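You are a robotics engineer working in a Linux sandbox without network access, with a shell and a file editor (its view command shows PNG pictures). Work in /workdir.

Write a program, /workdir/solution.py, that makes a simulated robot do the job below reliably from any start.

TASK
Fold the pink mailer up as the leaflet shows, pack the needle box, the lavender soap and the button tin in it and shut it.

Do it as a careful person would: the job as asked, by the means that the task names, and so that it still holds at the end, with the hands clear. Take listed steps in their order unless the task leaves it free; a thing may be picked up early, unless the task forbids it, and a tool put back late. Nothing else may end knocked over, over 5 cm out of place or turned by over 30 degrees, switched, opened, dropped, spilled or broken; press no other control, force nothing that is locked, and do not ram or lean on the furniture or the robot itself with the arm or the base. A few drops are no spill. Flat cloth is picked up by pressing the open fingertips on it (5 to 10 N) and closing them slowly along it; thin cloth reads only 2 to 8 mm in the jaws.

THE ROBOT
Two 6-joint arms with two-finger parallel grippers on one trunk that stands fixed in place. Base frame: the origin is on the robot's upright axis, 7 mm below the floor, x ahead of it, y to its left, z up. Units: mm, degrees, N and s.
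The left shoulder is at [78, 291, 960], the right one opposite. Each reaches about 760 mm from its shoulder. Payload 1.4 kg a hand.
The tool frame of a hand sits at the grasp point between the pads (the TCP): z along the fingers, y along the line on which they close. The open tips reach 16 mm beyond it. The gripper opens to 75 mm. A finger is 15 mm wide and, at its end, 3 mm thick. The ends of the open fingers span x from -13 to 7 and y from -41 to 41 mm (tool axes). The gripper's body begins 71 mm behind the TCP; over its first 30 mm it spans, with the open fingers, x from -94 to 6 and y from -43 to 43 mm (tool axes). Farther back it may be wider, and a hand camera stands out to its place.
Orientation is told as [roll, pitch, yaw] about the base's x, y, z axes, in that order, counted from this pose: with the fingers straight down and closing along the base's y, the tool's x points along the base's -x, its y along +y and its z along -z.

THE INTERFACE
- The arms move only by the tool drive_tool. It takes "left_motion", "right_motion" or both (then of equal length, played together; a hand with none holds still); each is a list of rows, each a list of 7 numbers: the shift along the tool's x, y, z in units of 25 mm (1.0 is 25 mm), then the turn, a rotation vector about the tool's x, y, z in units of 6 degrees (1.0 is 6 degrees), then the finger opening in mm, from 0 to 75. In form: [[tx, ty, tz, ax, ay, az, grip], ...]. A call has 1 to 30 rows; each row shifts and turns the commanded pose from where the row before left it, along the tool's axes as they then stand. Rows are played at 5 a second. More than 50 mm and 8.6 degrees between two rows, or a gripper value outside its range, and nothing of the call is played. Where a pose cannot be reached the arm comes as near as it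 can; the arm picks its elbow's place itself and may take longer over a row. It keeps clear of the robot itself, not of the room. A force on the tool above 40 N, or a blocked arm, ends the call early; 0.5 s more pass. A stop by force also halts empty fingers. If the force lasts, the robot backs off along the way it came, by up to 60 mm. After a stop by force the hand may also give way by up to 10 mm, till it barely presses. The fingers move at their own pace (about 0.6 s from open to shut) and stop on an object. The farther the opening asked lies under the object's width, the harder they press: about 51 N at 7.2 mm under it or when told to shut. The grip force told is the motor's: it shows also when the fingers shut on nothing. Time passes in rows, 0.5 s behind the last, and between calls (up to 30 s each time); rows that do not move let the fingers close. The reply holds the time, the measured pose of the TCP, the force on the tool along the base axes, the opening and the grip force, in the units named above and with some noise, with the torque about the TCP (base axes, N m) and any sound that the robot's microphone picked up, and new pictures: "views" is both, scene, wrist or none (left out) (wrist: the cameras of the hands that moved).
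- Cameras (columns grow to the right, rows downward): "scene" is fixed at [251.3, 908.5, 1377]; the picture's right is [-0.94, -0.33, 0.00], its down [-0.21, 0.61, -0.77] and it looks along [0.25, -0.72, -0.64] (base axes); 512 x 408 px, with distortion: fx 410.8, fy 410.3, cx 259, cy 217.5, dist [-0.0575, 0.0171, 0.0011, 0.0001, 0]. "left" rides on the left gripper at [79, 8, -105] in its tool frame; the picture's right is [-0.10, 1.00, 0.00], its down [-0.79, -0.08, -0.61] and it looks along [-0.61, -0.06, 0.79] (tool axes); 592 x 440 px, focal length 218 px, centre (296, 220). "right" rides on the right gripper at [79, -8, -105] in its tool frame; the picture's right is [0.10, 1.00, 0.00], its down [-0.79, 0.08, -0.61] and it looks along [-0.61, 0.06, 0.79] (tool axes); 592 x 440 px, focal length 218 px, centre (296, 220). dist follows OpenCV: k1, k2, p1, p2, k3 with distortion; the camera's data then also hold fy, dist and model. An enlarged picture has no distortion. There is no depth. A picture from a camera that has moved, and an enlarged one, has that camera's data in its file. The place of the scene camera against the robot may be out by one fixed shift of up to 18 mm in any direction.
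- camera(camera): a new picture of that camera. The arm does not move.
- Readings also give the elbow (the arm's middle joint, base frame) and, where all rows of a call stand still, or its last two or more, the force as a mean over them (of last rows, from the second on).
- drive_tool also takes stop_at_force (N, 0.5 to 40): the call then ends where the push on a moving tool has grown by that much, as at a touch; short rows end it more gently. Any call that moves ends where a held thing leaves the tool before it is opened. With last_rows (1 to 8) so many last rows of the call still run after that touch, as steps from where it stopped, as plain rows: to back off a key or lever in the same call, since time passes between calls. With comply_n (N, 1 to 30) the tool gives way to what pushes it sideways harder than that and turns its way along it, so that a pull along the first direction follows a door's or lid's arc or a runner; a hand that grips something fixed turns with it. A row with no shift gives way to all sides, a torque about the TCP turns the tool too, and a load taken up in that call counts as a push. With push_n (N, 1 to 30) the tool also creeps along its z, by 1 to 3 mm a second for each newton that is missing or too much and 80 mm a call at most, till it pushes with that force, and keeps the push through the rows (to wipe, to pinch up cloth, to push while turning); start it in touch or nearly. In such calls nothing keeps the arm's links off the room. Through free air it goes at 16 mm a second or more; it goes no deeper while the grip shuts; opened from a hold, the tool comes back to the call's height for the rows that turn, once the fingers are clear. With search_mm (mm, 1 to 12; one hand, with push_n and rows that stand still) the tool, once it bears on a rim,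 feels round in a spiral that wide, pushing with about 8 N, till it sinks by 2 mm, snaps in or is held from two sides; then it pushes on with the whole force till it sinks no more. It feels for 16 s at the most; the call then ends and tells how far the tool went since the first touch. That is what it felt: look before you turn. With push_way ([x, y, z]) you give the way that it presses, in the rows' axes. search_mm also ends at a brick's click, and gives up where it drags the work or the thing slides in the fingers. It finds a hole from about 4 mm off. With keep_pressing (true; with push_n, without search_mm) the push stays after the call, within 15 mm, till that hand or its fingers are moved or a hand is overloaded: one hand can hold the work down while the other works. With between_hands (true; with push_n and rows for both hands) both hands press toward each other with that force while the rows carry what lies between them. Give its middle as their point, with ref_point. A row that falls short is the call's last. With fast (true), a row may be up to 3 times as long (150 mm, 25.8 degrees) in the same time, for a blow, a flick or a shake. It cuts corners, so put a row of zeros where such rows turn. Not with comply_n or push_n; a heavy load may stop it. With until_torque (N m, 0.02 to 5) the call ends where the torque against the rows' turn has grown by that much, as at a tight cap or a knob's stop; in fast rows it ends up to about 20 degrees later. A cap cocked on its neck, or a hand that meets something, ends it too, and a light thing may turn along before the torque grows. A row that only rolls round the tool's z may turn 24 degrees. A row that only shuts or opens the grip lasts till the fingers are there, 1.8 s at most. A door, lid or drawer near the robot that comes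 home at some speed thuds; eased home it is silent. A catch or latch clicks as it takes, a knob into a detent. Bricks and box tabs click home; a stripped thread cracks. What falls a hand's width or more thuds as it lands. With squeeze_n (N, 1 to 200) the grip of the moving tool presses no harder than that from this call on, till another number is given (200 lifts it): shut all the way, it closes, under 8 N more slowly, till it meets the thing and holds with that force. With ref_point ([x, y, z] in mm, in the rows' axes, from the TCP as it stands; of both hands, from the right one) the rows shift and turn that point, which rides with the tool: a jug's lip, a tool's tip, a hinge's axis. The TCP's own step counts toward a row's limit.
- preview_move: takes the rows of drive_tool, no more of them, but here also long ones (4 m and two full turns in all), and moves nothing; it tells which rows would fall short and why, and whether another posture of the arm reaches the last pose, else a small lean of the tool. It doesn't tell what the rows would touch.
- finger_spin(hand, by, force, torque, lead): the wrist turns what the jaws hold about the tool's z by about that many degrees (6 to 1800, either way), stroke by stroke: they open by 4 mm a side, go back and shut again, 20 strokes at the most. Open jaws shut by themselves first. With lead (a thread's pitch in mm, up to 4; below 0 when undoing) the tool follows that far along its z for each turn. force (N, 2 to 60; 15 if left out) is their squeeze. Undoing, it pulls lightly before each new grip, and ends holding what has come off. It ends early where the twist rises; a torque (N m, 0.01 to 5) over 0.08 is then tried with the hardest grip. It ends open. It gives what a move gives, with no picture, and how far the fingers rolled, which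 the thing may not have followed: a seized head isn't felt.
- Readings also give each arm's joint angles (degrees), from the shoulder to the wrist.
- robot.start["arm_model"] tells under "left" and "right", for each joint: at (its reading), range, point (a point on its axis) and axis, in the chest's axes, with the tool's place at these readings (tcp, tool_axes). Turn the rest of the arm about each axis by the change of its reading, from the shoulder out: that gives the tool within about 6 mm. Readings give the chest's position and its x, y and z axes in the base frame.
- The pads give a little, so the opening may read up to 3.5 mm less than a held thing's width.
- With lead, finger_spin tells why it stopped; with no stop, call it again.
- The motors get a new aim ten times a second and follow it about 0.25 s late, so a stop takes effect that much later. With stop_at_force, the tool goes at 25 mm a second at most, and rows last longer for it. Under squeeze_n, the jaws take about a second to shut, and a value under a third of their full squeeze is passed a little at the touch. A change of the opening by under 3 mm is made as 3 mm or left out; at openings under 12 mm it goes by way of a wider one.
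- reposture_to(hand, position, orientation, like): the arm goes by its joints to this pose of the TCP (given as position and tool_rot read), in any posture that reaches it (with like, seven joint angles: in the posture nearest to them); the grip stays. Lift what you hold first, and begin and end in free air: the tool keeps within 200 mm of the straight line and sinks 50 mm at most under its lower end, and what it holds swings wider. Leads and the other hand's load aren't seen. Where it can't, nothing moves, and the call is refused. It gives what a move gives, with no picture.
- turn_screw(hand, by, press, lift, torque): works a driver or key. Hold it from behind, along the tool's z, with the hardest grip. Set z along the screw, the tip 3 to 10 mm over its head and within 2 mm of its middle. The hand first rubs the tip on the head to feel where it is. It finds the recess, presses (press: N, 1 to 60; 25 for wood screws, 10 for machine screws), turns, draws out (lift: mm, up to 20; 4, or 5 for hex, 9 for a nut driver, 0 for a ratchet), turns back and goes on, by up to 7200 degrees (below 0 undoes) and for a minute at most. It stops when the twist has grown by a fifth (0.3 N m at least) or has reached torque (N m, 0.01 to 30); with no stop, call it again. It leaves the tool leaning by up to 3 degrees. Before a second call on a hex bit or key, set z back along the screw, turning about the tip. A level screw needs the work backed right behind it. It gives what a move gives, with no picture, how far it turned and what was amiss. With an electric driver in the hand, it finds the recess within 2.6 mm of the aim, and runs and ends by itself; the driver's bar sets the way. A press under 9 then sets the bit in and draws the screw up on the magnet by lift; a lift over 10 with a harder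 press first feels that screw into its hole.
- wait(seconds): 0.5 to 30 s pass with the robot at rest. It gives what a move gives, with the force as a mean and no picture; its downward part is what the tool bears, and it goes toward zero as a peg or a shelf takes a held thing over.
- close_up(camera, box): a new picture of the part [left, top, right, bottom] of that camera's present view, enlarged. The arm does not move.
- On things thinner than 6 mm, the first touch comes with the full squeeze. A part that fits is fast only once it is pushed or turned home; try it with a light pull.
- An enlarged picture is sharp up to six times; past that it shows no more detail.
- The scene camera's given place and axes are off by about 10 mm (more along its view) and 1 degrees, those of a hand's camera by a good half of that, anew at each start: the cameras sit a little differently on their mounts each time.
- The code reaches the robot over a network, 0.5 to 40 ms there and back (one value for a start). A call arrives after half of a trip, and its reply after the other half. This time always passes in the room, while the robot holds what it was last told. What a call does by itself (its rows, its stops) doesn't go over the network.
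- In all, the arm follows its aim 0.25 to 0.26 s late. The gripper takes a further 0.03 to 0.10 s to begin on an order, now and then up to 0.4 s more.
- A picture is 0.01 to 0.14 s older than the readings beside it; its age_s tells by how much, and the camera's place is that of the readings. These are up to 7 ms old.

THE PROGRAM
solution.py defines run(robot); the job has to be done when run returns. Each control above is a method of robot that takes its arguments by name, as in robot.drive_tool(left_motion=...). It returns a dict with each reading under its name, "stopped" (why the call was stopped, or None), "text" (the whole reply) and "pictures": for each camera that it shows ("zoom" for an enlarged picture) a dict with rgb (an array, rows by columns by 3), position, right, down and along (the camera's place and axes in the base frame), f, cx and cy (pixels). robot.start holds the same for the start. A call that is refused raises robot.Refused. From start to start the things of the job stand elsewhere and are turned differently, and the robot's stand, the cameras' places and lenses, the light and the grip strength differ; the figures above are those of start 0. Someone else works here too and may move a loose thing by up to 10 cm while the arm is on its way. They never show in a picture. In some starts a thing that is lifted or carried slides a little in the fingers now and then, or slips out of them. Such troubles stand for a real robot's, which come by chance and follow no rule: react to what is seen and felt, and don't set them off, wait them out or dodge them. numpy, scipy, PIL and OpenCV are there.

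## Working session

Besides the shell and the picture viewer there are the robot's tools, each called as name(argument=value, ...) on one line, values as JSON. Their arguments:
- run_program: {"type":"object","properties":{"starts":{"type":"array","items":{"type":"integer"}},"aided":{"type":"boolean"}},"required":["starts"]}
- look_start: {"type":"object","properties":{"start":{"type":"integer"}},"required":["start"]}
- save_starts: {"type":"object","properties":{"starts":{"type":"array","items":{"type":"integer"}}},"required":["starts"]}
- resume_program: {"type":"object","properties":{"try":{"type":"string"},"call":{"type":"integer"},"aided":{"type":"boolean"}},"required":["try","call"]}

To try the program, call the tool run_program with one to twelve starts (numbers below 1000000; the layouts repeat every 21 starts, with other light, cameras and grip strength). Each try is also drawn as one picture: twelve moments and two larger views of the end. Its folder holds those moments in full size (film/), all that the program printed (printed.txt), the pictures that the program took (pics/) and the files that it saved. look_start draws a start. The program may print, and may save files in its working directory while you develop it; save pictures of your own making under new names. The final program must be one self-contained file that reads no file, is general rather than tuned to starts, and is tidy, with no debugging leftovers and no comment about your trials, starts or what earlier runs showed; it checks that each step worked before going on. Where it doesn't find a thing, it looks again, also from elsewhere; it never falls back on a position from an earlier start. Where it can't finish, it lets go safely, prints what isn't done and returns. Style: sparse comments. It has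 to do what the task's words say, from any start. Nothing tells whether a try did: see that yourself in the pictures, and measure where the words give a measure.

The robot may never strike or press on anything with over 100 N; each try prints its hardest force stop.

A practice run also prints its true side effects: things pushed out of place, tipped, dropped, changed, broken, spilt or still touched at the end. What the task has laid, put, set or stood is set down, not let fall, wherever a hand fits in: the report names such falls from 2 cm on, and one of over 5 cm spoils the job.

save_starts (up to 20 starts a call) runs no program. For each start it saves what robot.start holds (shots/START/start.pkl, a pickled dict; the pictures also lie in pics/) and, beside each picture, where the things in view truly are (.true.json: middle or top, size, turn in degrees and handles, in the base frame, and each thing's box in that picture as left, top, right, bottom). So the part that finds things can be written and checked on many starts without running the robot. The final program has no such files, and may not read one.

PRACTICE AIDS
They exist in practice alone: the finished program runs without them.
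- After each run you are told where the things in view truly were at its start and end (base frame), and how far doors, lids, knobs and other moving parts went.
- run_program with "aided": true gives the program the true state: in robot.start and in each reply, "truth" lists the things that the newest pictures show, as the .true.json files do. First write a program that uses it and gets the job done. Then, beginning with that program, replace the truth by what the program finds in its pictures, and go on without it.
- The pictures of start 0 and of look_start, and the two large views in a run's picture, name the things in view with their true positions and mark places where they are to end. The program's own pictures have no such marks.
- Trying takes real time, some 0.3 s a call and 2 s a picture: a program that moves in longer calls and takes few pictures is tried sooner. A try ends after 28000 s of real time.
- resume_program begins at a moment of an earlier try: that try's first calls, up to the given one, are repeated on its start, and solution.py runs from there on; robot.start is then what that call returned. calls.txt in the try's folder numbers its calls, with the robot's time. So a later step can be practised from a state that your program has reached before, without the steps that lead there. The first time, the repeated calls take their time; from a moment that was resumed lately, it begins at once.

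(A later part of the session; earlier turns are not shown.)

```bash
cd /workdir && ./build.sh exp/full.py && (time OMP_NUM_THREADS=1 python3 exp/walk.py 14 7 16 9) 2>&1 | tail -60
```

```text
7 1470s cpu 58 shifts 10
14 1616s cpu 87 shifts 18 fold_earb1=37
16 1365s cpu 56 shifts 7
9 1272s cpu 34 shifts 4

real	2m2.034s
user	3m50.667s
sys	0m2.245s
```

```bash
cd /workdir && diff -ru bak/139/src src | head -300; wc -l src/*
```

```text
diff -ru bak/139/src/55_strokes.py src/55_strokes.py
--- bak/139/src/55_strokes.py	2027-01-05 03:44:27.234741920 +0000
+++ src/55_strokes.py	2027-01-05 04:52:33.043192005 +0000
@@ -188,11 +188,11 @@
                 wish=lambda tools: (tools[..., 2] @ shape.way(1, 0) / 0.4) ** 2)
 
 
-def lowering(shape, lid, tilt, grip):
+def lowering(shape, lid, tilt, grip, forces):
     """A stroke's point with the rear fingertip on the lid and the other one out in front of the mailer."""
     shape, across = shape.folded({'lid': lid, 'tuck': 180 - lid}), shape.way(0, cos(tilt), sin(tilt))
     return dict(tucking(shape, lid, 180 - lid), at=shape.on('lid', 0, 190, -CARD / 2)[0] - across * grip / 2, grip=grip,
-                options=pinching(across), push=-4.5 * shape.way(0, cos(lid), sin(lid)), touch=['lid', 'tuck', 'front'])
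+                options=pinching(across), push=-shape.way(0, *forces), touch=['lid', 'tuck', 'front'])
 
 
 def watching(shape, arm, target, slant):
diff -ru bak/139/src/60_work.py src/60_work.py
--- bak/139/src/60_work.py	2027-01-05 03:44:27.234761710 +0000
+++ src/60_work.py	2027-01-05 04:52:59.824917761 +0000
@@ -40,8 +40,9 @@
 
 def prods(tray):
     """The ways to push the finished tray by its walls."""
-    for side, share in itertools.product((-1, 1), np.linspace(-1, 1, 7)):
-        for wall, spot in (('outer', side), (side * 138, 40 * share)), ('back' if side > 0 else 'front', (72 * share, side * 96)):
+    for share in np.linspace(-1, 1, 7):
+        sides = [(('outer', s), (s * 138, 40 * share)) for s in (-1, 1)]
+        for wall, spot in *sides, ('back', (72 * share, 96)), ('front', (92 * share, -96 - 18 * abs(share))):
             place, axes = tray.on(wall, *spot)
             yield prodding, (wall, spot), pushed(tray, tray.local(place), axes[:, 2] @ tray.axes, 15 * Y, 90)
 
diff -ru bak/139/src/70_job.py src/70_job.py
--- bak/139/src/70_job.py	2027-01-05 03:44:27.234855510 +0000
+++ src/70_job.py	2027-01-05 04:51:57.705495330 +0000
@@ -265,11 +265,22 @@
     def put_in(self, arm, thing, over, near, grasp, above, down):
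         self.rig.move(arm, near, grasp)
         self.rig.settle(arm)
-        self.rig.move(arm, dict(grip=0, rows=7), dict(over, grip=0), squeeze_n=20)
+        self.snap(arm, 'grasp', thing)  # DEBUG
+        self.rig.move(arm, dict(grip=0, rows=7), squeeze_n=20)
+        if abs(arm.width + 1.5 - thing.size[2]) < 5:
+            self.lay_flat(arm)
+            raise Trouble(f'the {thing.name} has rolled onto its edge')
+        self.rig.move(arm, dict(over, grip=0))
         self.snap(arm, 'held', thing)  # DEBUG
         self.carry(arm, thing, above)
         self.set_down(arm, thing, above, down, above['axes'] @ grasp['axes'].T)
 
+    def lay_flat(self, arm):
+        """Tip over what stands on its edge between the fingers."""
+        top, axes = arm.aim[0] + 28 * Z, arm.aim[1]
+        aside = max(top + 48 * axes[:, 1], top - 48 * axes[:, 1], key=lambda place: arm.slack(place, axes))
+        self.rig.move(arm, dict(grip=75, rows=5), dict(at=top, step=10), dict(at=aside, step=5), dict(at=aside + 20 * Z))
+
     def carry(self, arm, thing, point):
         """Take a thing to a point; if there is no way, it is set down where it has got to."""
         for _ in range(4):
@@ -355,7 +366,13 @@
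 
     def tuck_in(self):
         arm, path = self.prepare(lid_tucking, SQUARE, HARD)
-        self.guide(arm, path[1:-2], 13, squeeze_n=30)
+        self.guide(arm, path[1:-3], 13, squeeze_n=30)
+        self.rig.move(arm, dict(push=arm.push + 0.45 * path[-3]['push'], rows=4))
+        self.note(arm, 'g1.00')  # DEBUG
+        self.rig.move(arm, path[-3])
+        self.note(arm, 'g1.00')  # DEBUG
+        if (arm.aim[0] - arm.tip) @ unit(arm.push) > 13:
+            raise Trouble('the lid has sprung back')
         self.mailer = path[-3]['shape']
         self.let_go()
         self.guide(arm, path[-2:])
@@ -397,7 +414,7 @@
             if mailer['back'] < 54:
                 yield self.stand_lid if mailer['back'] + mailer['lid'] < 38 else self.fold_back,
         for side, wall in itertools.product((1, -1), ('front', 'back')):
-            if mailer[wall + ' ear', side] < 60:
+            if mailer[wall + ' ear', side] < 60 and mailer['outer', side] < 25:
                 yield self.fold_ear, wall, side
         for side in 1, -1:
             outer, top, inner = (mailer[crease] for crease in side_panels(side)[:3])
@@ -443,7 +460,7 @@
     lid, tuck = mailer['lid'], mailer['tuck']
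     points = [tucking(mailer, max(lid, least), angle, force=force) for least, angle, force in (
         (11, 76, 2), (14, 92, 3), (18, 108, 3), (24, 120, 3), (36, 123, 3), (46, 125, 3), (55, 125, 3), (63, 122, 3))]
-    points += [lowering(mailer, *values) for values in ((65, 14, 68), (78, 8, 75), (90, 8, 75))]
+    points += [lowering(mailer, *values) for values in ((65, 14, 68, (3.2, 4.2)), (78, 8, 75, (1.4, 4.6)), (90, 8, 75, (0, 4.5)))]
     return [[tucking(mailer, lid, tuck, 22), tucking(mailer, lid, tuck), *points]], ridge_pins(mailer, force=15, manner=on_flat)
 
 
   141 src/10_base.py
   172 src/20_arm.py
   236 src/30_model.py
   336 src/40_vision.py
   133 src/42_table.py
   238 src/45_plan.py
    83 src/50_survey.py
   257 src/55_strokes.py
   350 src/60_work.py
   491 src/70_job.py
  2437 total
```

```bash
cd /workdir && mkdir -p bak/140 && cp -r src solution.py bak/140/
```

```text
(no output)
```

run_program(starts=[154,164,166,159,170,171,174,178,182,183,186,168], aided=true)

```text
start 154: the program ran to its end; ended at 2028 s after 852 calls; force stops 0; side effects: none; picture: runs/140_start154/film.png
truly, at the start (base frame, mm): pink mailer middle [356.0, 199.0, 732.0], turned -69.0 degrees; needle box middle [564.0, -96.0, 746.0], turned -50.0 degrees; pink mailer inside top [360.0, 201.0, 733.0], turned -69.0 degrees; lavender soap middle [641.0, -39.0, 747.0], turned -59.0 degrees; button tin middle [488.0, -152.0, 747.0], turned -54.0 degrees; pink mailer front wall middle [269.0, 166.0, 732.0], turned to 0.0 degrees (shut 90.0, open 0.0); pink mailer right front ear middle [313.0, 54.0, 732.0], turned to -0.0 degrees (shut 90.0, open 0.0); pink mailer right outer wall middle [404.0, 73.0, 732.0], turned to -0.0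 degrees (shut 90.0, open 0.0); pink mailer right wall top middle [419.0, 36.0, 732.0], turned to 0.0 degrees (shut 90.0, open 0.0); pink mailer left front ear middle [227.0, 278.0, 732.0], turned to -0.0 degrees (shut 90.0, open 0.0); pink mailer back wall middle [443.0, 233.0, 732.0], turned to -0.0 degrees (shut 90.0, open 0.0); pink mailer right back ear middle [484.0, 120.0, 732.0], turned to 0.0 degrees (shut 90.0, open 0.0); pink mailer left outer wall middle [307.0, 325.0, 732.0], turned to -0.0 degrees (shut 90.0, open 0.0); pink mailer right inner wall middle [433.0, -1.0, 732.0], turned to 0.0 degrees (shut 90.0, open 0.0); pink mailer left wall top middle [293.0, 362.0, 732.0], turned to 0.0 degrees (shut 90.0, open 0.0); pink mailer left back ear middle [398.0, 344.0, 732.0], turned to 0.0 degrees (shut 90.0, open 0.0)
truly, at the end (base frame, mm): pink mailer middle [429.0, 62.0, 732.0], turned -86.0 degrees; pink mailer left wall top middle [422.0, 157.0, 805.0], turned to 93.0 degrees (shut 90.0, open 0.0); pink mailer left outer wall middle [422.0, 160.0, 769.0], turned to 89.6 degrees (shut 90.0, open 0.0); pink mailer left lid wing middle [424.0, 149.0, 776.0], turned to 90.0 degrees (shut 90.0, open 0.0); pink mailer lid middle [429.0, 62.0, 803.0], turned to 91.4 degrees (shut 90.0, open 0.0); pink mailer front wall middle [372.0, 58.0, 768.0], turned to 89.3 degrees (shut 90.0, open 0.0); pink mailer tuck flap middle [375.0, 58.0, 767.0], turned to 88.3 degrees (shut 90.0, open 0.0); pink mailer back wall middle [485.0, 66.0, 769.0], turned to 91.0 degrees (shut 90.0, open 0.0)
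truly, parts that move: pink mailer front wall turns from 90 (shut) to 0 (open) degrees: 0 at the start, 0 to 147.3 on the way, 89.3 at the end; pink mailer right front ear turns from 90 (shut) to 0 (open) degrees: -0 at the start, -27.9 to 142.9 on the way, 89.5 at the end; pink mailer right outer wall turns from 90 (shut) to 0 (open) degrees: -0 at the start, -0.1 to 92.8 on the way, 89.6 at the end; pink mailer right wall top turns from 90 (shut) to 0 (open) degrees: 0 at the start, -0.2 to 90.2 on the way, 88.3 at the end; pink mailer left front ear turns from 90 (shut) to 0 (open) degrees: -0 at the start, -27.9 to 144.9 on the way, 89.5 at the end; pink mailer back wall turns from 90 (shut) to 0 (open) degrees: -0 at the start, -0.9 to 142.7 on the way, 91 at the end; pink mailer right back ear turns from 90 (shut) to 0 (open) degrees: 0 at the start, -16.6 to 146.3 on the way, 89.5 at the end; pink mailer left outer wall turns from 90 (shut) to 0 (open) degrees: -0 at the start, -0 to 90.3 on the way, 89.6 at the end
The mailer is folded, packed and shut.
DONE

start 164: the program ran to its end; ended at 1891 s after 842 calls; force stops 0; side effects: none; picture: runs/140_start164/film.png
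truly, at the start (base frame, mm): pink mailer middle [473.0, 138.0, 749.0], turned -36.0 degrees; needle box middle [463.0, -274.0, 763.0], turned -169.0 degrees; pink mailer inside top [475.0, 142.0, 750.0], turned -36.0 degrees; lavender soap middle [475.0, -368.0, 764.0], turned -178.0 degrees; button tin middle [451.0, -179.0, 764.0], turned -173.0 degrees; pink mailer left front ear middle [322.0, 136.0, 749.0], turned to -0.0 degrees (shut 90.0, open 0.0); pink mailer front wall middle [418.0, 64.0, 749.0], turned to 0.0 degrees (shut 90.0, open 0.0); pink mailer left outer wall middle [364.0, 218.0, 749.0], turned to -0.0 degrees (shut 90.0, open 0.0); pink mailer left wall top middle [332.0, 242.0, 749.0], turned to 0.0 degrees (shut 90.0, open 0.0); narrow cream board middle [463.0, -274.0, 751.0], turned -173.0 degrees; pink mailer left inner wall middle [300.0, 265.0, 749.0], turned to 0.0 degrees (shut 90.0, open 0.0); pink mailer right front ear middle [515.0, -7.0, 749.0], turned to -0.0 degrees (shut 90.0, open 0.0); pink mailer left back ear middle [430.0, 283.0, 749.0], turned to 0.0 degrees (shut 90.0, open 0.0); pink mailer back wall middle [528.0, 213.0, 749.0], turned to -0.0 degrees (shut 90.0, open 0.0); pink mailer right outer wall middle [582.0, 59.0, 749.0], turned to -0.0 degrees (shut 90.0, open 0.0); pink mailer right wall top middle [614.0, 35.0, 749.0], turned to 0.0 degrees (shut 90.0, open 0.0)
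truly, at the end (base frame, mm): narrow cream board middle [464.0, -273.0, 751.0], turned -173.0 degrees; pink mailer left wall top middle [385.0, 89.0, 822.0], turned to 89.6 degrees (shut 90.0, open 0.0); pink mailer left outer wall middle [384.0, 92.0, 786.0], turned to 89.6 degrees (shut 90.0, open 0.0); pink mailer left lid wing middle [390.0, 83.0, 793.0], turned to 89.2 degrees (shut 90.0, open 0.0); pink mailer right front ear middle [424.0, -100.0, 784.0], turned to 89.5 degrees (shut 90.0, open 0.0); pink mailer right wall top middle [453.0, -89.0, 822.0], turned to 88.2 degrees (shut 90.0, open 0.0); pink mailer right outer wall middle [454.0, -92.0, 786.0], turned to 89.6 degrees (shut 90.0, open 0.0); pink mailer right inner wall middle [452.0, -85.0, 786.0], turned to 91.2 degrees (shut 90.0, open 0.0); pink mailer right lid wing middle [452.0, -80.0, 792.0], turned to 90.9 degrees (shut 90.0, open 0.0)
truly, parts that move: pink mailer left front ear turns from 90 (shut) to 0 (open) degrees: -0 at the start, -56 to 144.9 on the way, 89.5 at the end; pink mailer front wall turns from 90 (shut) to 0 (open) degrees: 0 at the start, 0 to 154.7 on the way, 89.3 at the end; pink mailer left outer wall turns from 90 (shut) to 0 (open) degrees: -0 at the start, -0 to 90.3 on the way, 89.6 at the end; pink mailer left wall top turns from 90 (shut) to 0 (open) degrees: 0 at the start, -0.9 to 91.9 on the way, 89.6 at the end; pink mailer left inner wall turns from 90 (shut) to 0 (open) degrees: 0 at the start, -0.1 to 130.8 on the way, 89.8 at the end; pink mailer right front ear turns from 90 (shut) to 0 (open) degrees: -0 at the start, -54.6 to 143.5 on the way, 89.5 at the end; pink mailer left back ear turns from 90 (shut) to 0 (open) degrees: 0 at the start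, -15 to 139.4 on the way, 89.5 at the end; pink mailer back wall turns from 90 (shut) to 0 (open) degrees: -0 at the start, -0.9 to 142.4 on the way, 90.9 at the end
The mailer is folded, packed and shut.
DONE

start 166: the program ran to its end; ended at 2043 s after 875 calls; force stops 0; side effects: none; picture: runs/140_start166/film.png
truly, at the start (base frame, mm): pink mailer middle [446.0, 123.0, 748.0], turned -93.0 degrees; needle box middle [478.0, -289.0, 763.0], turned 49.0 degrees; pink mailer inside top [450.0, 123.0, 750.0], turned -93.0 degrees; lavender soap middle [411.0, -222.0, 763.0], turned 40.0 degrees; button tin middle [545.0, -357.0, 763.0], turned 45.0 degrees; pink mailer front wall middle [353.0, 128.0, 748.0], turned to 0.0 degrees (shut 90.0, open 0.0); pink mailer right front ear middle [349.0, 8.0, 748.0], turned to -0.0 degrees (shut 90.0, open 0.0); pink mailer right outer wall middle [439.0, -11.0, 748.0], turned to -0.0 degrees (shut 90.0, open 0.0); narrow cream board middle [478.0, -289.0, 751.0], turned 45.0 degrees; pink mailer left front ear middle [360.0, 248.0, 748.0], turned to -0.0 degrees (shut 90.0, open 0.0); pink mailer right wall top middle [438.0, -51.0, 748.0], turned to 0.0 degrees (shut 90.0, open 0.0); pink mailer right inner wall middle [436.0, -90.0, 748.0], turned to 0.0 degrees (shut 90.0, open 0.0); pink mailer left outer wall middle [452.0, 258.0, 748.0], turned to -0.0 degrees (shut 90.0, open 0.0); pink mailer back wall middle [539.0, 119.0, 748.0], turned to -0.0 degrees (shut 90.0, open 0.0); pink mailer right back ear middle [532.0, -1.0, 748.0], turned to 0.0 degrees (shut 90.0, open 0.0); pink mailer left wall top middle [454.0, 298.0, 748.0], turned to 0.0 degrees (shut 90.0, open 0.0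)
truly, at the end (base frame, mm): pink mailer middle [417.0, 0.0, 748.0], turned -68.0 degrees; narrow cream board middle [478.0, -289.0, 751.0], turned 45.0 degrees; pink mailer left wall top middle [381.0, 88.0, 822.0], turned to 88.8 degrees (shut 90.0, open 0.0); pink mailer right wall top middle [454.0, -88.0, 821.0], turned to 89.0 degrees (shut 90.0, open 0.0); pink mailer right front ear middle [424.0, -100.0, 784.0], turned to 89.5 degrees (shut 90.0, open 0.0); pink mailer left outer wall middle [380.0, 91.0, 785.0], turned to 89.6 degrees (shut 90.0, open 0.0); pink mailer right outer wall middle [455.0, -91.0, 785.0], turned to 89.6 degrees (shut 90.0, open 0.0); pink mailer left lid wing middle [386.0, 81.0, 792.0], turned to 89.5 degrees (shut 90.0, open 0.0); pink mailer right inner wall middle [452.0, -85.0, 786.0], turned to 90.5 degrees (shut 90.0, open 0.0); pink mailer front wall middle [365.0, -22.0, 785.0], turned to 89.3 degrees (shut 90.0, open 0.0)
truly, parts that move: pink mailer front wall turns from 90 (shut) to 0 (open) degrees: 0 at the start, 0 to 154.7 on the way, 89.3 at the end; pink mailer right front ear turns from 90 (shut) to 0 (open) degrees: -0 at the start, -54.9 to 144.5 on the way, 89.5 at the end; pink mailer right outer wall turns from 90 (shut) to 0 (open) degrees: -0 at the start, -3 to 91.1 on the way, 89.6 at the end; pink mailer left front ear turns from 90 (shut) to 0 (open) degrees: -0 at the start, -56.5 to 144 on the way, 89.5 at the end; pink mailer right wall top turns from 90 (shut) to 0 (open) degrees: 0 at the start, -0.7 to 91.1 on the way, 89 at the end; pink mailer right inner wall turns from 90 (shut) to 0 (open) degrees: 0 at the start, 0 to 129.6 on the way, 90.5 at the end; pink mailer left outer wall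 turns from 90 (shut) to 0 (open) degrees: -0 at the start, -0 to 90.3 on the way, 89.6 at the end; pink mailer back wall turns from 90 (shut) to 0 (open) degrees: -0 at the start, -1.2 to 143.2 on the way, 91 at the end
The mailer is folded, packed and shut.
DONE

start 159: the program ran to its end; ended at 1723 s after 753 calls; force stops 0; side effects: none; picture: runs/140_start159/film.png
truly, at the start (base frame, mm): pink mailer middle [401.0, 77.0, 733.0], turned -139.0 degrees; needle box middle [497.0, -351.0, 748.0], turned 1.0 degrees; pink mailer inside top [403.0, 74.0, 735.0], turned -139.0 degrees; lavender soap middle [502.0, -256.0, 748.0], turned -8.0 degrees; button tin middle [492.0, -446.0, 748.0], turned -3.0 degrees; pink mailer right front ear middle [250.0, 68.0, 733.0], turned to -0.0 degrees (shut 90.0, open 0.0); pink mailer right outer wall middle [298.0, -11.0, 733.0], turned to -0.0 degrees (shut 90.0, open 0.0); pink mailer right wall top middle [268.0, -37.0, 733.0], turned to 0.0 degrees (shut 90.0, open 0.0); pink mailer right inner wall middle [238.0, -62.0, 733.0], turned to 0.0 degrees (shut 90.0, open 0.0); pink mailer front wall middle [340.0, 148.0, 733.0], turned to 0.0 degrees (shut 90.0, open 0.0); pink mailer right back ear middle [369.0, -70.0, 733.0], turned to 0.0 degrees (shut 90.0, open 0.0); pink mailer back wall middle [461.0, 7.0, 733.0], turned to -0.0 degrees (shut 90.0, open 0.0); pink mailer left front ear middle [432.0, 225.0, 733.0], turned to -0.0 degrees (shut 90.0, open 0.0); pink mailer right lid wing middle [434.0, -137.0, 733.0], turned to 0.0 degrees (shut 90.0, open 0.0); pink mailer left outer wall middle [503.0, 165.0, 733.0], turned to -0.0 degrees (shut 90.0, open 0.0); pink mailer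 lid middle [521.0, -62.0, 733.0], turned to -0.0 degrees (shut 90.0, open 0.0)
truly, at the end (base frame, mm): narrow cream board middle [497.0, -351.0, 736.0], turned -3.0 degrees; pink mailer right wall top middle [466.0, -109.0, 806.0], turned to 91.8 degrees (shut 90.0, open 0.0); pink mailer right front ear middle [437.0, -120.0, 769.0], turned to 89.5 degrees (shut 90.0, open 0.0); pink mailer right outer wall middle [468.0, -112.0, 770.0], turned to 89.6 degrees (shut 90.0, open 0.0); pink mailer left wall top middle [398.0, 69.0, 806.0], turned to 89.0 degrees (shut 90.0, open 0.0); pink mailer right inner wall middle [465.0, -105.0, 770.0], turned to 87.7 degrees (shut 90.0, open 0.0); pink mailer right lid wing middle [464.0, -98.0, 777.0], turned to 95.0 degrees (shut 90.0, open 0.0); pink mailer left outer wall middle [397.0, 72.0, 770.0], turned to 89.6 degrees (shut 90.0, open 0.0); pink mailer left lid wing middle [403.0, 62.0, 777.0], turned to 89.2 degrees (shut 90.0, open 0.0); pink mailer front wall middle [379.0, -41.0, 770.0], turned to 89.3 degrees (shut 90.0, open 0.0); pink mailer tuck flap middle [382.0, -40.0, 769.0], turned to 88.3 degrees (shut 90.0, open 0.0)
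truly, parts that move: pink mailer right front ear turns from 90 (shut) to 0 (open) degrees: -0 at the start, -55.1 to 145.1 on the way, 89.5 at the end; pink mailer right outer wall turns from 90 (shut) to 0 (open) degrees: -0 at the start, -4.9 to 91.8 on the way, 89.6 at the end; pink mailer right wall top turns from 90 (shut) to 0 (open) degrees: 0 at the start, -0.2 to 94.9 on the way, 91.8 at the end; pink mailer right inner wall turns from 90 (shut) to 0 (open) degrees: 0 at the start, 0 to 129.5 on the way, 87.7 at the end; pink mailer front wall turns from 90 (shut) to 0 (open) degrees: 0 at the start, 0 to 154.3 on the way, 89.3 at the end; pink mailer right back ear turns from 90 (shut) to 0 (open) degrees: 0 at the start, -16.5 to 146.6 on the way, 89.5 at the end; pink mailer back wall turns from 90 (shut) to 0 (open) degrees: -0 at the start, -1 to 142.7 on the way, 91 at the end; pink mailer left front ear turns from 90 (shut) to 0 (open) degrees: -0 at the start, -51.4 to 145.4 on the way, 89.5 at the end
The mailer is folded, packed and shut.
DONE

start 170: the program ran to its end; ended at 2208 s after 927 calls; force stops 0; side effects: none; picture: runs/140_start170/film.png
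truly, at the start (base frame, mm): pink mailer middle [360.0, 378.0, 735.0], turned -66.0 degrees; needle box middle [606.0, 18.0, 750.0], turned -10.0 degrees; pink mailer inside top [364.0, 379.0, 737.0], turned -66.0 degrees; lavender soap middle [628.0, 111.0, 750.0], turned -19.0 degrees; button tin middle [583.0, -74.0, 750.0], turned -14.0 degrees; pink mailer front wall middle [276.0, 340.0, 735.0], turned to 0.0 degrees (shut 90.0, open 0.0); pink mailer back wall middle [445.0, 416.0, 735.0], turned to -0.0 degrees (shut 90.0, open 0.0); pink mailer right outer wall middle [416.0, 255.0, 735.0], turned to -0.0 degrees (shut 90.0, open 0.0); pink mailer right front ear middle [326.0, 231.0, 735.0], turned to -0.0 degrees (shut 90.0, open 0.0); pink mailer right back ear middle [493.0, 306.0, 735.0], turned to 0.0 degrees (shut 90.0, open 0.0); pink mailer right wall top middle [432.0, 219.0, 735.0], turned to 0.0 degrees (shut 90.0, open 0.0); pink mailer left outer wall middle [304.0, 501.0, 735.0], turned to -0.0 degrees (shut 90.0, open 0.0); pink mailer left front ear middle [227.0, 450.0, 735.0], turned to -0.0 degrees (shut 90.0, open 0.0); pink mailer left back ear middle [394.0, 525.0, 735.0], turned to 0.0 degrees (shut 90.0, open 0.0); pink mailer right inner wall middle [448.0, 183.0, 735.0], turned to 0.0 degrees (shut 90.0, open 0.0); pink mailer left wall top middle [288.0, 537.0, 735.0], turned to 0.0 degrees (shut 90.0, open 0.0)
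truly, at the end (base frame, mm): pink mailer right wall top middle [429.0, -130.0, 808.0], turned to 87.6 degrees (shut 90.0, open 0.0); pink mailer right front ear middle [399.0, -139.0, 771.0], turned to 89.5 degrees (shut 90.0, open 0.0); pink mailer right outer wall middle [430.0, -134.0, 772.0], turned to 89.6 degrees (shut 90.0, open 0.0); pink mailer right inner wall middle [428.0, -127.0, 773.0], turned to 91.8 degrees (shut 90.0, open 0.0); pink mailer right lid wing middle [428.0, -121.0, 779.0], turned to 92.4 degrees (shut 90.0, open 0.0); pink mailer left wall top middle [375.0, 52.0, 808.0], turned to 87.5 degrees (shut 90.0, open 0.0); pink mailer left outer wall middle [374.0, 55.0, 772.0], turned to 89.6 degrees (shut 90.0, open 0.0); pink mailer left inner wall middle [376.0, 48.0, 773.0], turned to 91.9 degrees (shut 90.0, open 0.0); pink mailer left lid wing middle [379.0, 45.0, 779.0], turned to 89.3 degrees (shut 90.0, open 0.0); pink mailer front wall middle [347.0, -56.0, 772.0], turned to 89.3 degrees (shut 90.0, open 0.0); pink mailer tuck flap middle [350.0, -55.0, 771.0], turned to 88.3 degrees (shut 90.0, open 0.0); pink mailer lid middle [402.0, -39.0, 806.0], turned to 91.4 degrees (shut 90.0, open 0.0)
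truly, parts that move: pink mailer front wall turns from 90 (shut) to 0 (open) degrees: 0 at the start, 0 to 148.7 on the way, 89.3 at the end; pink mailer back wall turns from 90 (shut) to 0 (open) degrees: -0 at the start, -1 to 144.4 on the way, 91 at the end; pink mailer right outer wall turns from 90 (shut) to 0 (open) degrees: -0 at the start, -0 to 92.1 on the way, 89.6 at the end; pink mailer right front ear turns from 90 (shut) to 0 (open) degrees: -0 at the start, -32.8 to 145.2 on the way, 89.5 at the end; pink mailer right back ear turns from 90 (shut) to 0 (open) degrees: 0 at the start, -20.7 to 144.3 on the way, 89.5 at the end; pink mailer right wall top turns from 90 (shut) to 0 (open) degrees: 0 at the start, -0.9 to 90.7 on the way, 87.6 at the end; pink mailer left outer wall turns from 90 (shut) to 0 (open) degrees: -0 at the start, -0.1 to 90.3 on the way, 89.6 at the end; pink mailer left front ear turns from 90 (shut) to 0 (open) degrees: -0 at the start, -32.8 to 145.2 on the way, 89.5 at the end
The mailer is folded, packed and shut.
DONE

start 171: the program ran to its end; ended at 1925 s after 828 calls; force stops 1, the hardest at 40 N; side effects: none; picture: runs/140_start171/film.png
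truly, at the start (base frame, mm): pink mailer middle [438.0, 219.0, 742.0], turned -35.0 degrees; needle box middle [556.0, -175.0, 756.0], turned -98.0 degrees; pink mailer inside top [440.0, 222.0, 743.0], turned -35.0 degrees; lavender soap middle [649.0, -195.0, 757.0], turned -107.0 degrees; button tin middle [464.0, -155.0, 757.0], turned -102.0 degrees; pink mailer front wall middle [385.0, 143.0, 742.0], turned to 0.0 degrees (shut 90.0, open 0.0); pink mailer left front ear middle [287.0, 212.0, 742.0], turned to -0.0 degrees (shut 90.0, open 0.0); pink mailer left outer wall middle [327.0, 296.0, 742.0], turned to -0.0 degrees (shut 90.0, open 0.0); pink mailer right front ear middle [485.0, 75.0, 742.0], turned to -0.0 degrees (shut 90.0, open 0.0); pink mailer left wall top middle [294.0, 318.0, 742.0], turned to 0.0 degrees (shut 90.0, open 0.0); pink mailer left inner wall middle [262.0, 341.0, 742.0], turned to 0.0 degrees (shut 90.0, open 0.0); pink mailer right outer wall middle [549.0, 142.0, 742.0], turned to -0.0 degrees (shut 90.0, open 0.0); pink mailer left back ear middle [391.0, 363.0, 742.0], turned to 0.0 degrees (shut 90.0, open 0.0); pink mailer back wall middle [491.0, 296.0, 742.0], turned to -0.0 degrees (shut 90.0, open 0.0); pink mailer right wall top middle [582.0, 120.0, 742.0], turned to 0.0 degrees (shut 90.0, open 0.0); pink mailer right back ear middle [589.0, 226.0, 742.0], turned to 0.0 degrees (shut 90.0, open 0.0)
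truly, at the end (base frame, mm): pink mailer middle [412.0, 130.0, 742.0], turned -69.0 degrees; pink mailer left wall top middle [377.0, 219.0, 815.0], turned to 88.0 degrees (shut 90.0, open 0.0); pink mailer left outer wall middle [376.0, 222.0, 778.0], turned to 89.6 degrees (shut 90.0, open 0.0); pink mailer left lid wing middle [382.0, 212.0, 785.0], turned to 89.7 degrees (shut 90.0, open 0.0); pink mailer lid middle [412.0, 130.0, 812.0], turned to 91.4 degrees (shut 90.0, open 0.0); pink mailer back wall middle [464.0, 150.0, 778.0], turned to 91.0 degrees (shut 90.0, open 0.0); pink mailer tuck flap middle [361.0, 110.0, 777.0], turned to 88.3 degrees (shut 90.0, open 0.0); pink mailer front wall middle [359.0, 109.0, 778.0], turned to 89.3 degrees (shut 90.0, open 0.0); narrow cream board middle [557.0, -173.0, 744.0], turned -103.0 degrees; pink mailer right wall top middle [446.0, 41.0, 815.0], turned to 88.7 degrees (shut 90.0, open 0.0)
truly, parts that move: pink mailer front wall turns from 90 (shut) to 0 (open) degrees: 0 at the start, 0 to 154.3 on the way, 89.3 at the end; pink mailer left front ear turns from 90 (shut) to 0 (open) degrees: -0 at the start, -55 to 144.8 on the way, 89.5 at the end; pink mailer left outer wall turns from 90 (shut) to 0 (open) degrees: -0 at the start, -0 to 90.3 on the way, 89.6 at the end; pink mailer right front ear turns from 90 (shut) to 0 (open) degrees: -0 at the start, -53.2 to 144.1 on the way, 89.5 at the end; pink mailer left wall top turns from 90 (shut) to 0 (open) degrees: 0 at the start, -0.4 to 90.8 on the way, 88 at the end; pink mailer left inner wall turns from 90 (shut) to 0 (open) degrees: 0 at the start, 0 to 132.1 on the way, 91.5 at the end; pink mailer right outer wall turns from 90 (shut) to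 0 (open) degrees: -0 at the start, -1.7 to 92 on the way, 89.6 at the end; pink mailer left back ear turns from 90 (shut) to 0 (open) degrees: 0 at the start, -17.1 to 144.2 on the way, 89.6 at the end
The mailer is folded, packed and shut.
DONE

start 174: the program ran to its end; ended at 2162 s after 911 calls; force stops 0; side effects: none; picture: runs/140_start174/film.png
truly, at the start (base frame, mm): pink mailer middle [423.0, 362.0, 736.0], turned -53.0 degrees; needle box middle [594.0, -40.0, 750.0], turned -168.0 degrees; pink mailer inside top [426.0, 364.0, 737.0], turned -53.0 degrees; lavender soap middle [608.0, -134.0, 751.0], turned -177.0 degrees; button tin middle [580.0, 54.0, 751.0], turned -172.0 degrees; pink mailer front wall middle [349.0, 306.0, 736.0], turned to 0.0 degrees (shut 90.0, open 0.0); pink mailer right front ear middle [422.0, 211.0, 736.0], turned to -0.0 degrees (shut 90.0, open 0.0); pink mailer left front ear middle [277.0, 402.0, 736.0], turned to -0.0 degrees (shut 90.0, open 0.0); pink mailer right outer wall middle [504.0, 254.0, 736.0], turned to -0.0 degrees (shut 90.0, open 0.0); pink mailer left outer wall middle [341.0, 469.0, 736.0], turned to -0.0 degrees (shut 90.0, open 0.0); pink mailer right wall top middle [528.0, 222.0, 736.0], turned to 0.0 degrees (shut 90.0, open 0.0); pink mailer left wall top middle [317.0, 501.0, 736.0], turned to 0.0 degrees (shut 90.0, open 0.0); pink mailer back wall middle [497.0, 418.0, 736.0], turned to -0.0 degrees (shut 90.0, open 0.0); pink mailer right inner wall middle [552.0, 191.0, 736.0], turned to 0.0 degrees (shut 90.0, open 0.0); pink mailer left inner wall middle [293.0, 532.0, 736.0], turned to 0.0 degrees (shut 90.0, open 0.0); pink mailer right back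 ear middle [568.0, 321.0, 736.0], turned to 0.0 degrees (shut 90.0, open 0.0)
truly, at the end (base frame, mm): pink mailer middle [420.0, -27.0, 736.0], turned -66.0 degrees; pink mailer right wall top middle [459.0, -114.0, 809.0], turned to 88.2 degrees (shut 90.0, open 0.0); pink mailer right front ear middle [430.0, -127.0, 771.0], turned to 89.5 degrees (shut 90.0, open 0.0); pink mailer right outer wall middle [460.0, -117.0, 773.0], turned to 89.6 degrees (shut 90.0, open 0.0); pink mailer right inner wall middle [457.0, -110.0, 773.0], turned to 91.3 degrees (shut 90.0, open 0.0); pink mailer right lid wing middle [457.0, -105.0, 779.0], turned to 90.7 degrees (shut 90.0, open 0.0); pink mailer left wall top middle [380.0, 60.0, 809.0], turned to 89.0 degrees (shut 90.0, open 0.0); pink mailer left outer wall middle [379.0, 63.0, 773.0], turned to 89.6 degrees (shut 90.0, open 0.0); pink mailer left lid wing middle [385.0, 53.0, 780.0], turned to 89.2 degrees (shut 90.0, open 0.0); pink mailer front wall middle [368.0, -51.0, 772.0], turned to 89.3 degrees (shut 90.0, open 0.0); pink mailer tuck flap middle [370.0, -49.0, 771.0], turned to 88.3 degrees (shut 90.0, open 0.0); pink mailer lid middle [420.0, -27.0, 807.0], turned to 91.4 degrees (shut 90.0, open 0.0)
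truly, parts that move: pink mailer front wall turns from 90 (shut) to 0 (open) degrees: 0 at the start, 0 to 148.1 on the way, 89.3 at the end; pink mailer right front ear turns from 90 (shut) to 0 (open) degrees: -0 at the start, -31 to 144.4 on the way, 89.5 at the end; pink mailer left front ear turns from 90 (shut) to 0 (open) degrees: -0 at the start, -31 to 145.2 on the way, 89.5 at the end; pink mailer right outer wall turns from 90 (shut) to 0 (open) degrees: -0 at the start, -0 to 92.6 on the way, 89.6 at the end; pink mailer left outer wall turns from 90 (shut) to 0 (open) degrees: -0 at the start, -0.6 to 90.3 on the way, 89.6 at the end; pink mailer right wall top turns from 90 (shut) to 0 (open) degrees: 0 at the start, -2 to 90.8 on the way, 88.2 at the end; pink mailer left wall top turns from 90 (shut) to 0 (open) degrees: 0 at the start, -1.6 to 91.9 on the way, 89 at the end; pink mailer back wall turns from 90 (shut) to 0 (open) degrees: -0 at the start, -1.3 to 142.9 on the way, 91 at the end
The mailer is folded, packed and shut.
DONE

start 178: the program ran to its end; ended at 2195 s after 948 calls; force stops 0; side effects: none; picture: runs/140_start178/film.png
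truly, at the start (base frame, mm): pink mailer middle [462.0, 71.0, 743.0], turned -97.0 degrees; needle box middle [512.0, -295.0, 757.0], turned -106.0 degrees; pink mailer inside top [465.0, 70.0, 744.0], turned -97.0 degrees; lavender soap middle [601.0, -326.0, 758.0], turned -115.0 degrees; button tin middle [422.0, -263.0, 758.0], turned -110.0 degrees; pink mailer right front ear middle [355.0, -37.0, 743.0], turned to -0.0 degrees (shut 90.0, open 0.0); pink mailer front wall middle [370.0, 83.0, 743.0], turned to 0.0 degrees (shut 90.0, open 0.0); pink mailer right outer wall middle [444.0, -63.0, 743.0], turned to -0.0 degrees (shut 90.0, open 0.0); pink mailer right wall top middle [439.0, -103.0, 743.0], turned to 0.0 degrees (shut 90.0, open 0.0); pink mailer left front ear middle [386.0, 202.0, 743.0], turned to -0.0 degrees (shut 90.0, open 0.0); pink mailer right inner wall middle [434.0, -142.0, 743.0], turned to 0.0 degrees (shut 90.0, open 0.0); pink mailer right back ear middle [537.0, -60.0, 743.0], turned to 0.0 degrees (shut 90.0, open 0.0); pink mailer left outer wall middle [479.0, 204.0, 743.0], turned to -0.0 degrees (shut 90.0, open 0.0); pink mailer back wall middle [554.0, 59.0, 743.0], turned to -0.0 degrees (shut 90.0, open 0.0); pink mailer left wall top middle [484.0, 244.0, 743.0], turned to 0.0 degrees (shut 90.0, open 0.0); pink mailer left back ear middle [568.0, 178.0, 743.0], turned to 0.0 degrees (shut 90.0, open 0.0)
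truly, at the end (base frame, mm): pink mailer middle [420.0, -29.0, 743.0], turned -74.0 degrees; narrow cream board middle [512.0, -295.0, 745.0], turned -110.0 degrees; pink mailer right wall top middle [446.0, -121.0, 816.0], turned to 91.5 degrees (shut 90.0, open 0.0); pink mailer right front ear middle [415.0, -130.0, 778.0], turned to 89.5 degrees (shut 90.0, open 0.0); pink mailer right outer wall middle [447.0, -124.0, 780.0], turned to 89.6 degrees (shut 90.0, open 0.0); pink mailer right inner wall middle [445.0, -117.0, 780.0], turned to 87.9 degrees (shut 90.0, open 0.0); pink mailer right lid wing middle [445.0, -111.0, 786.0], turned to 92.8 degrees (shut 90.0, open 0.0); pink mailer left wall top middle [394.0, 62.0, 816.0], turned to 87.8 degrees (shut 90.0, open 0.0); pink mailer left outer wall middle [393.0, 65.0, 780.0], turned to 89.6 degrees (shut 90.0, open 0.0); pink mailer front wall middle [365.0, -45.0, 779.0], turned to 89.4 degrees (shut 90.0, open 0.0); pink mailer tuck flap middle [368.0, -44.0, 778.0], turned to 88.1 degrees (shut 90.0, open 0.0); pink mailer left lid wing middle [399.0, 51.0, 787.0], turned to 97.5 degrees (shut 90.0, open 0.0); pink mailer lid middle [420.0, -29.0, 814.0], turned to 91.5 degrees (shut 90.0, open 0.0)
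truly, parts that move: pink mailer right front ear turns from 90 (shut) to 0 (open) degrees: -0 at the start, -28.8 to 146.2 on the way, 89.5 at the end; pink mailer front wall turns from 90 (shut) to 0 (open) degrees: 0 at the start, 0 to 147.6 on the way, 89.4 at the end; pink mailer right outer wall turns from 90 (shut) to 0 (open) degrees: -0 at the start, -0 to 92.3 on the way, 89.6 at the end; pink mailer right wall top turns from 90 (shut) to 0 (open) degrees: 0 at the start, -1.8 to 92.5 on the way, 91.5 at the end; pink mailer left front ear turns from 90 (shut) to 0 (open) degrees: -0 at the start, -28.8 to 145.3 on the way, 89.5 at the end; pink mailer right inner wall turns from 90 (shut) to 0 (open) degrees: 0 at the start, 0 to 132.3 on the way, 87.9 at the end; pink mailer right back ear turns from 90 (shut) to 0 (open) degrees: 0 at the start, -23.5 to 143.6 on the way, 89.5 at the end; pink mailer left outer wall turns from 90 (shut) to 0 (open) degrees: -0 at the start, -0.1 to 90.3 on the way, 89.6 at the end
The mailer is folded, packed and shut.
DONE

start 182: the program ran to its end; ended at 745 s after 289 calls; force stops 0; side effects: none; picture: runs/140_start182/film.png
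truly, at the start (base frame, mm): pink mailer middle [331.0, 326.0, 749.0], turned -72.0 degrees; needle box middle [515.0, -26.0, 763.0], turned -94.0 degrees; pink mailer inside top [334.0, 328.0, 750.0], turned -72.0 degrees; lavender soap middle [609.0, -39.0, 764.0], turned -103.0 degrees; button tin middle [421.0, -12.0, 764.0], turned -98.0 degrees; pink mailer right front ear middle [281.0, 184.0, 749.0], turned to -0.0 degrees (shut 90.0, open 0.0); pink mailer front wall middle [242.0, 298.0, 749.0], turned to 0.0 degrees (shut 90.0, open 0.0); pink mailer right outer wall middle [373.0, 198.0, 749.0], turned to -0.0 degrees (shut 90.0, open 0.0); pink mailer right wall top middle [385.0, 160.0, 749.0], turned to 0.0 degrees (shut 90.0, open 0.0); pink mailer right back ear middle [455.0, 241.0, 749.0], turned to 0.0 degrees (shut 90.0, open 0.0); pink mailer back wall middle [419.0, 355.0, 749.0], turned to -0.0 degrees (shut 90.0, open 0.0); pink mailer right inner wall middle [397.0, 123.0, 749.0], turned to 0.0 degrees (shut 90.0, open 0.0); pink mailer left front ear middle [206.0, 412.0, 749.0], turned to -0.0 degrees (shut 90.0, open 0.0); pink mailer left outer wall middle [289.0, 455.0, 749.0], turned to -0.0 degrees (shut 90.0, open 0.0); pink mailer left back ear middle [380.0, 469.0, 749.0], turned to 0.0 degrees (shut 90.0, open 0.0); pink mailer right lid wing middle [541.0, 275.0, 749.0], turned to 0.0 degrees (shut 90.0, open 0.0)
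truly, at the end (base frame, mm): pink mailer middle [389.0, 239.0, 757.0], turned -8.0 degrees; needle box middle [515.0, -26.0, 763.0], turned -94.0 degrees; pink mailer inside top [390.0, 243.0, 758.0], turned -8.0 degrees; lavender soap middle [609.0, -39.0, 764.0], turned -103.0 degrees; button tin middle [421.0, -12.0, 764.0], turned -98.0 degrees; pink mailer left lid wing middle [303.0, 437.0, 758.0], turned to -0.3 degrees (shut 90.0, open 0.0); pink mailer lid middle [416.0, 420.0, 758.0], turned to 9.8 degrees (shut 90.0, open 0.0); pink mailer tuck flap middle [429.0, 506.0, 773.0], turned to 0.6 degrees (shut 90.0, open 0.0); pink mailer left back ear middle [284.0, 347.0, 749.0], turned to 0.0 degrees (shut 90.0, open 0.0); pink mailer back wall middle [403.0, 331.0, 749.0], turned to 7.6 degrees (shut 90.0, open 0.0); pink mailer right lid wing middle [529.0, 403.0, 758.0], turned to 0.0 degrees (shut 90.0, open 0.0); pink mailer left outer wall middle [256.0, 259.0, 757.0], turned to 0.1 degrees (shut 90.0, open 0.0); pink mailer front wall middle [381.0, 184.0, 801.0], turned to 82.2 degrees (shut 90.0, open 0.0); pink mailer left front ear middle [262.0, 198.0, 799.0], turned to -7.4 degrees (shut 90.0, open 0.0); pink mailer left wall top middle [216.0, 265.0, 757.0], turned to -0.1 degrees (shut 90.0, open 0.0); pink mailer right back ear middle [521.0, 312.0, 749.0], turned to 0.0 degrees (shut 90.0, open 0.0)
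truly, parts that move: pink mailer right front ear turns from 90 (shut) to 0 (open) degrees: -0 at the start, -22.2 to -0 on the way, -7.4 at the end; pink mailer front wall turns from 90 (shut) to 0 (open) degrees: 0 at the start, 0 to 144.9 on the way, 82.2 at the end; pink mailer right outer wall turns from 90 (shut) to 0 (open) degrees: -0 at the start, -0 to 0.2 on the way, -0 at the end; pink mailer right wall top turns from 90 (shut) to 0 (open) degrees: 0 at the start, 0 to 0 on the way, -0 at the end; pink mailer right back ear turns from 90 (shut) to 0 (open) degrees: 0 at the start, 0 to 0 on the way, 0 at the end; pink mailer back wall turns from 90 (shut) to 0 (open) degrees: -0 at the start, -0 to 29.4 on the way, 7.6 at the end; pink mailer right inner wall turns from 90 (shut) to 0 (open) degrees: 0 at the start, 0 to 0 on the way, -0 at the end; pink mailer left front ear turns from 90 (shut) to 0 (open) degrees: -0 at the start, -22.2 to -0 on the way, -7.4 at the end
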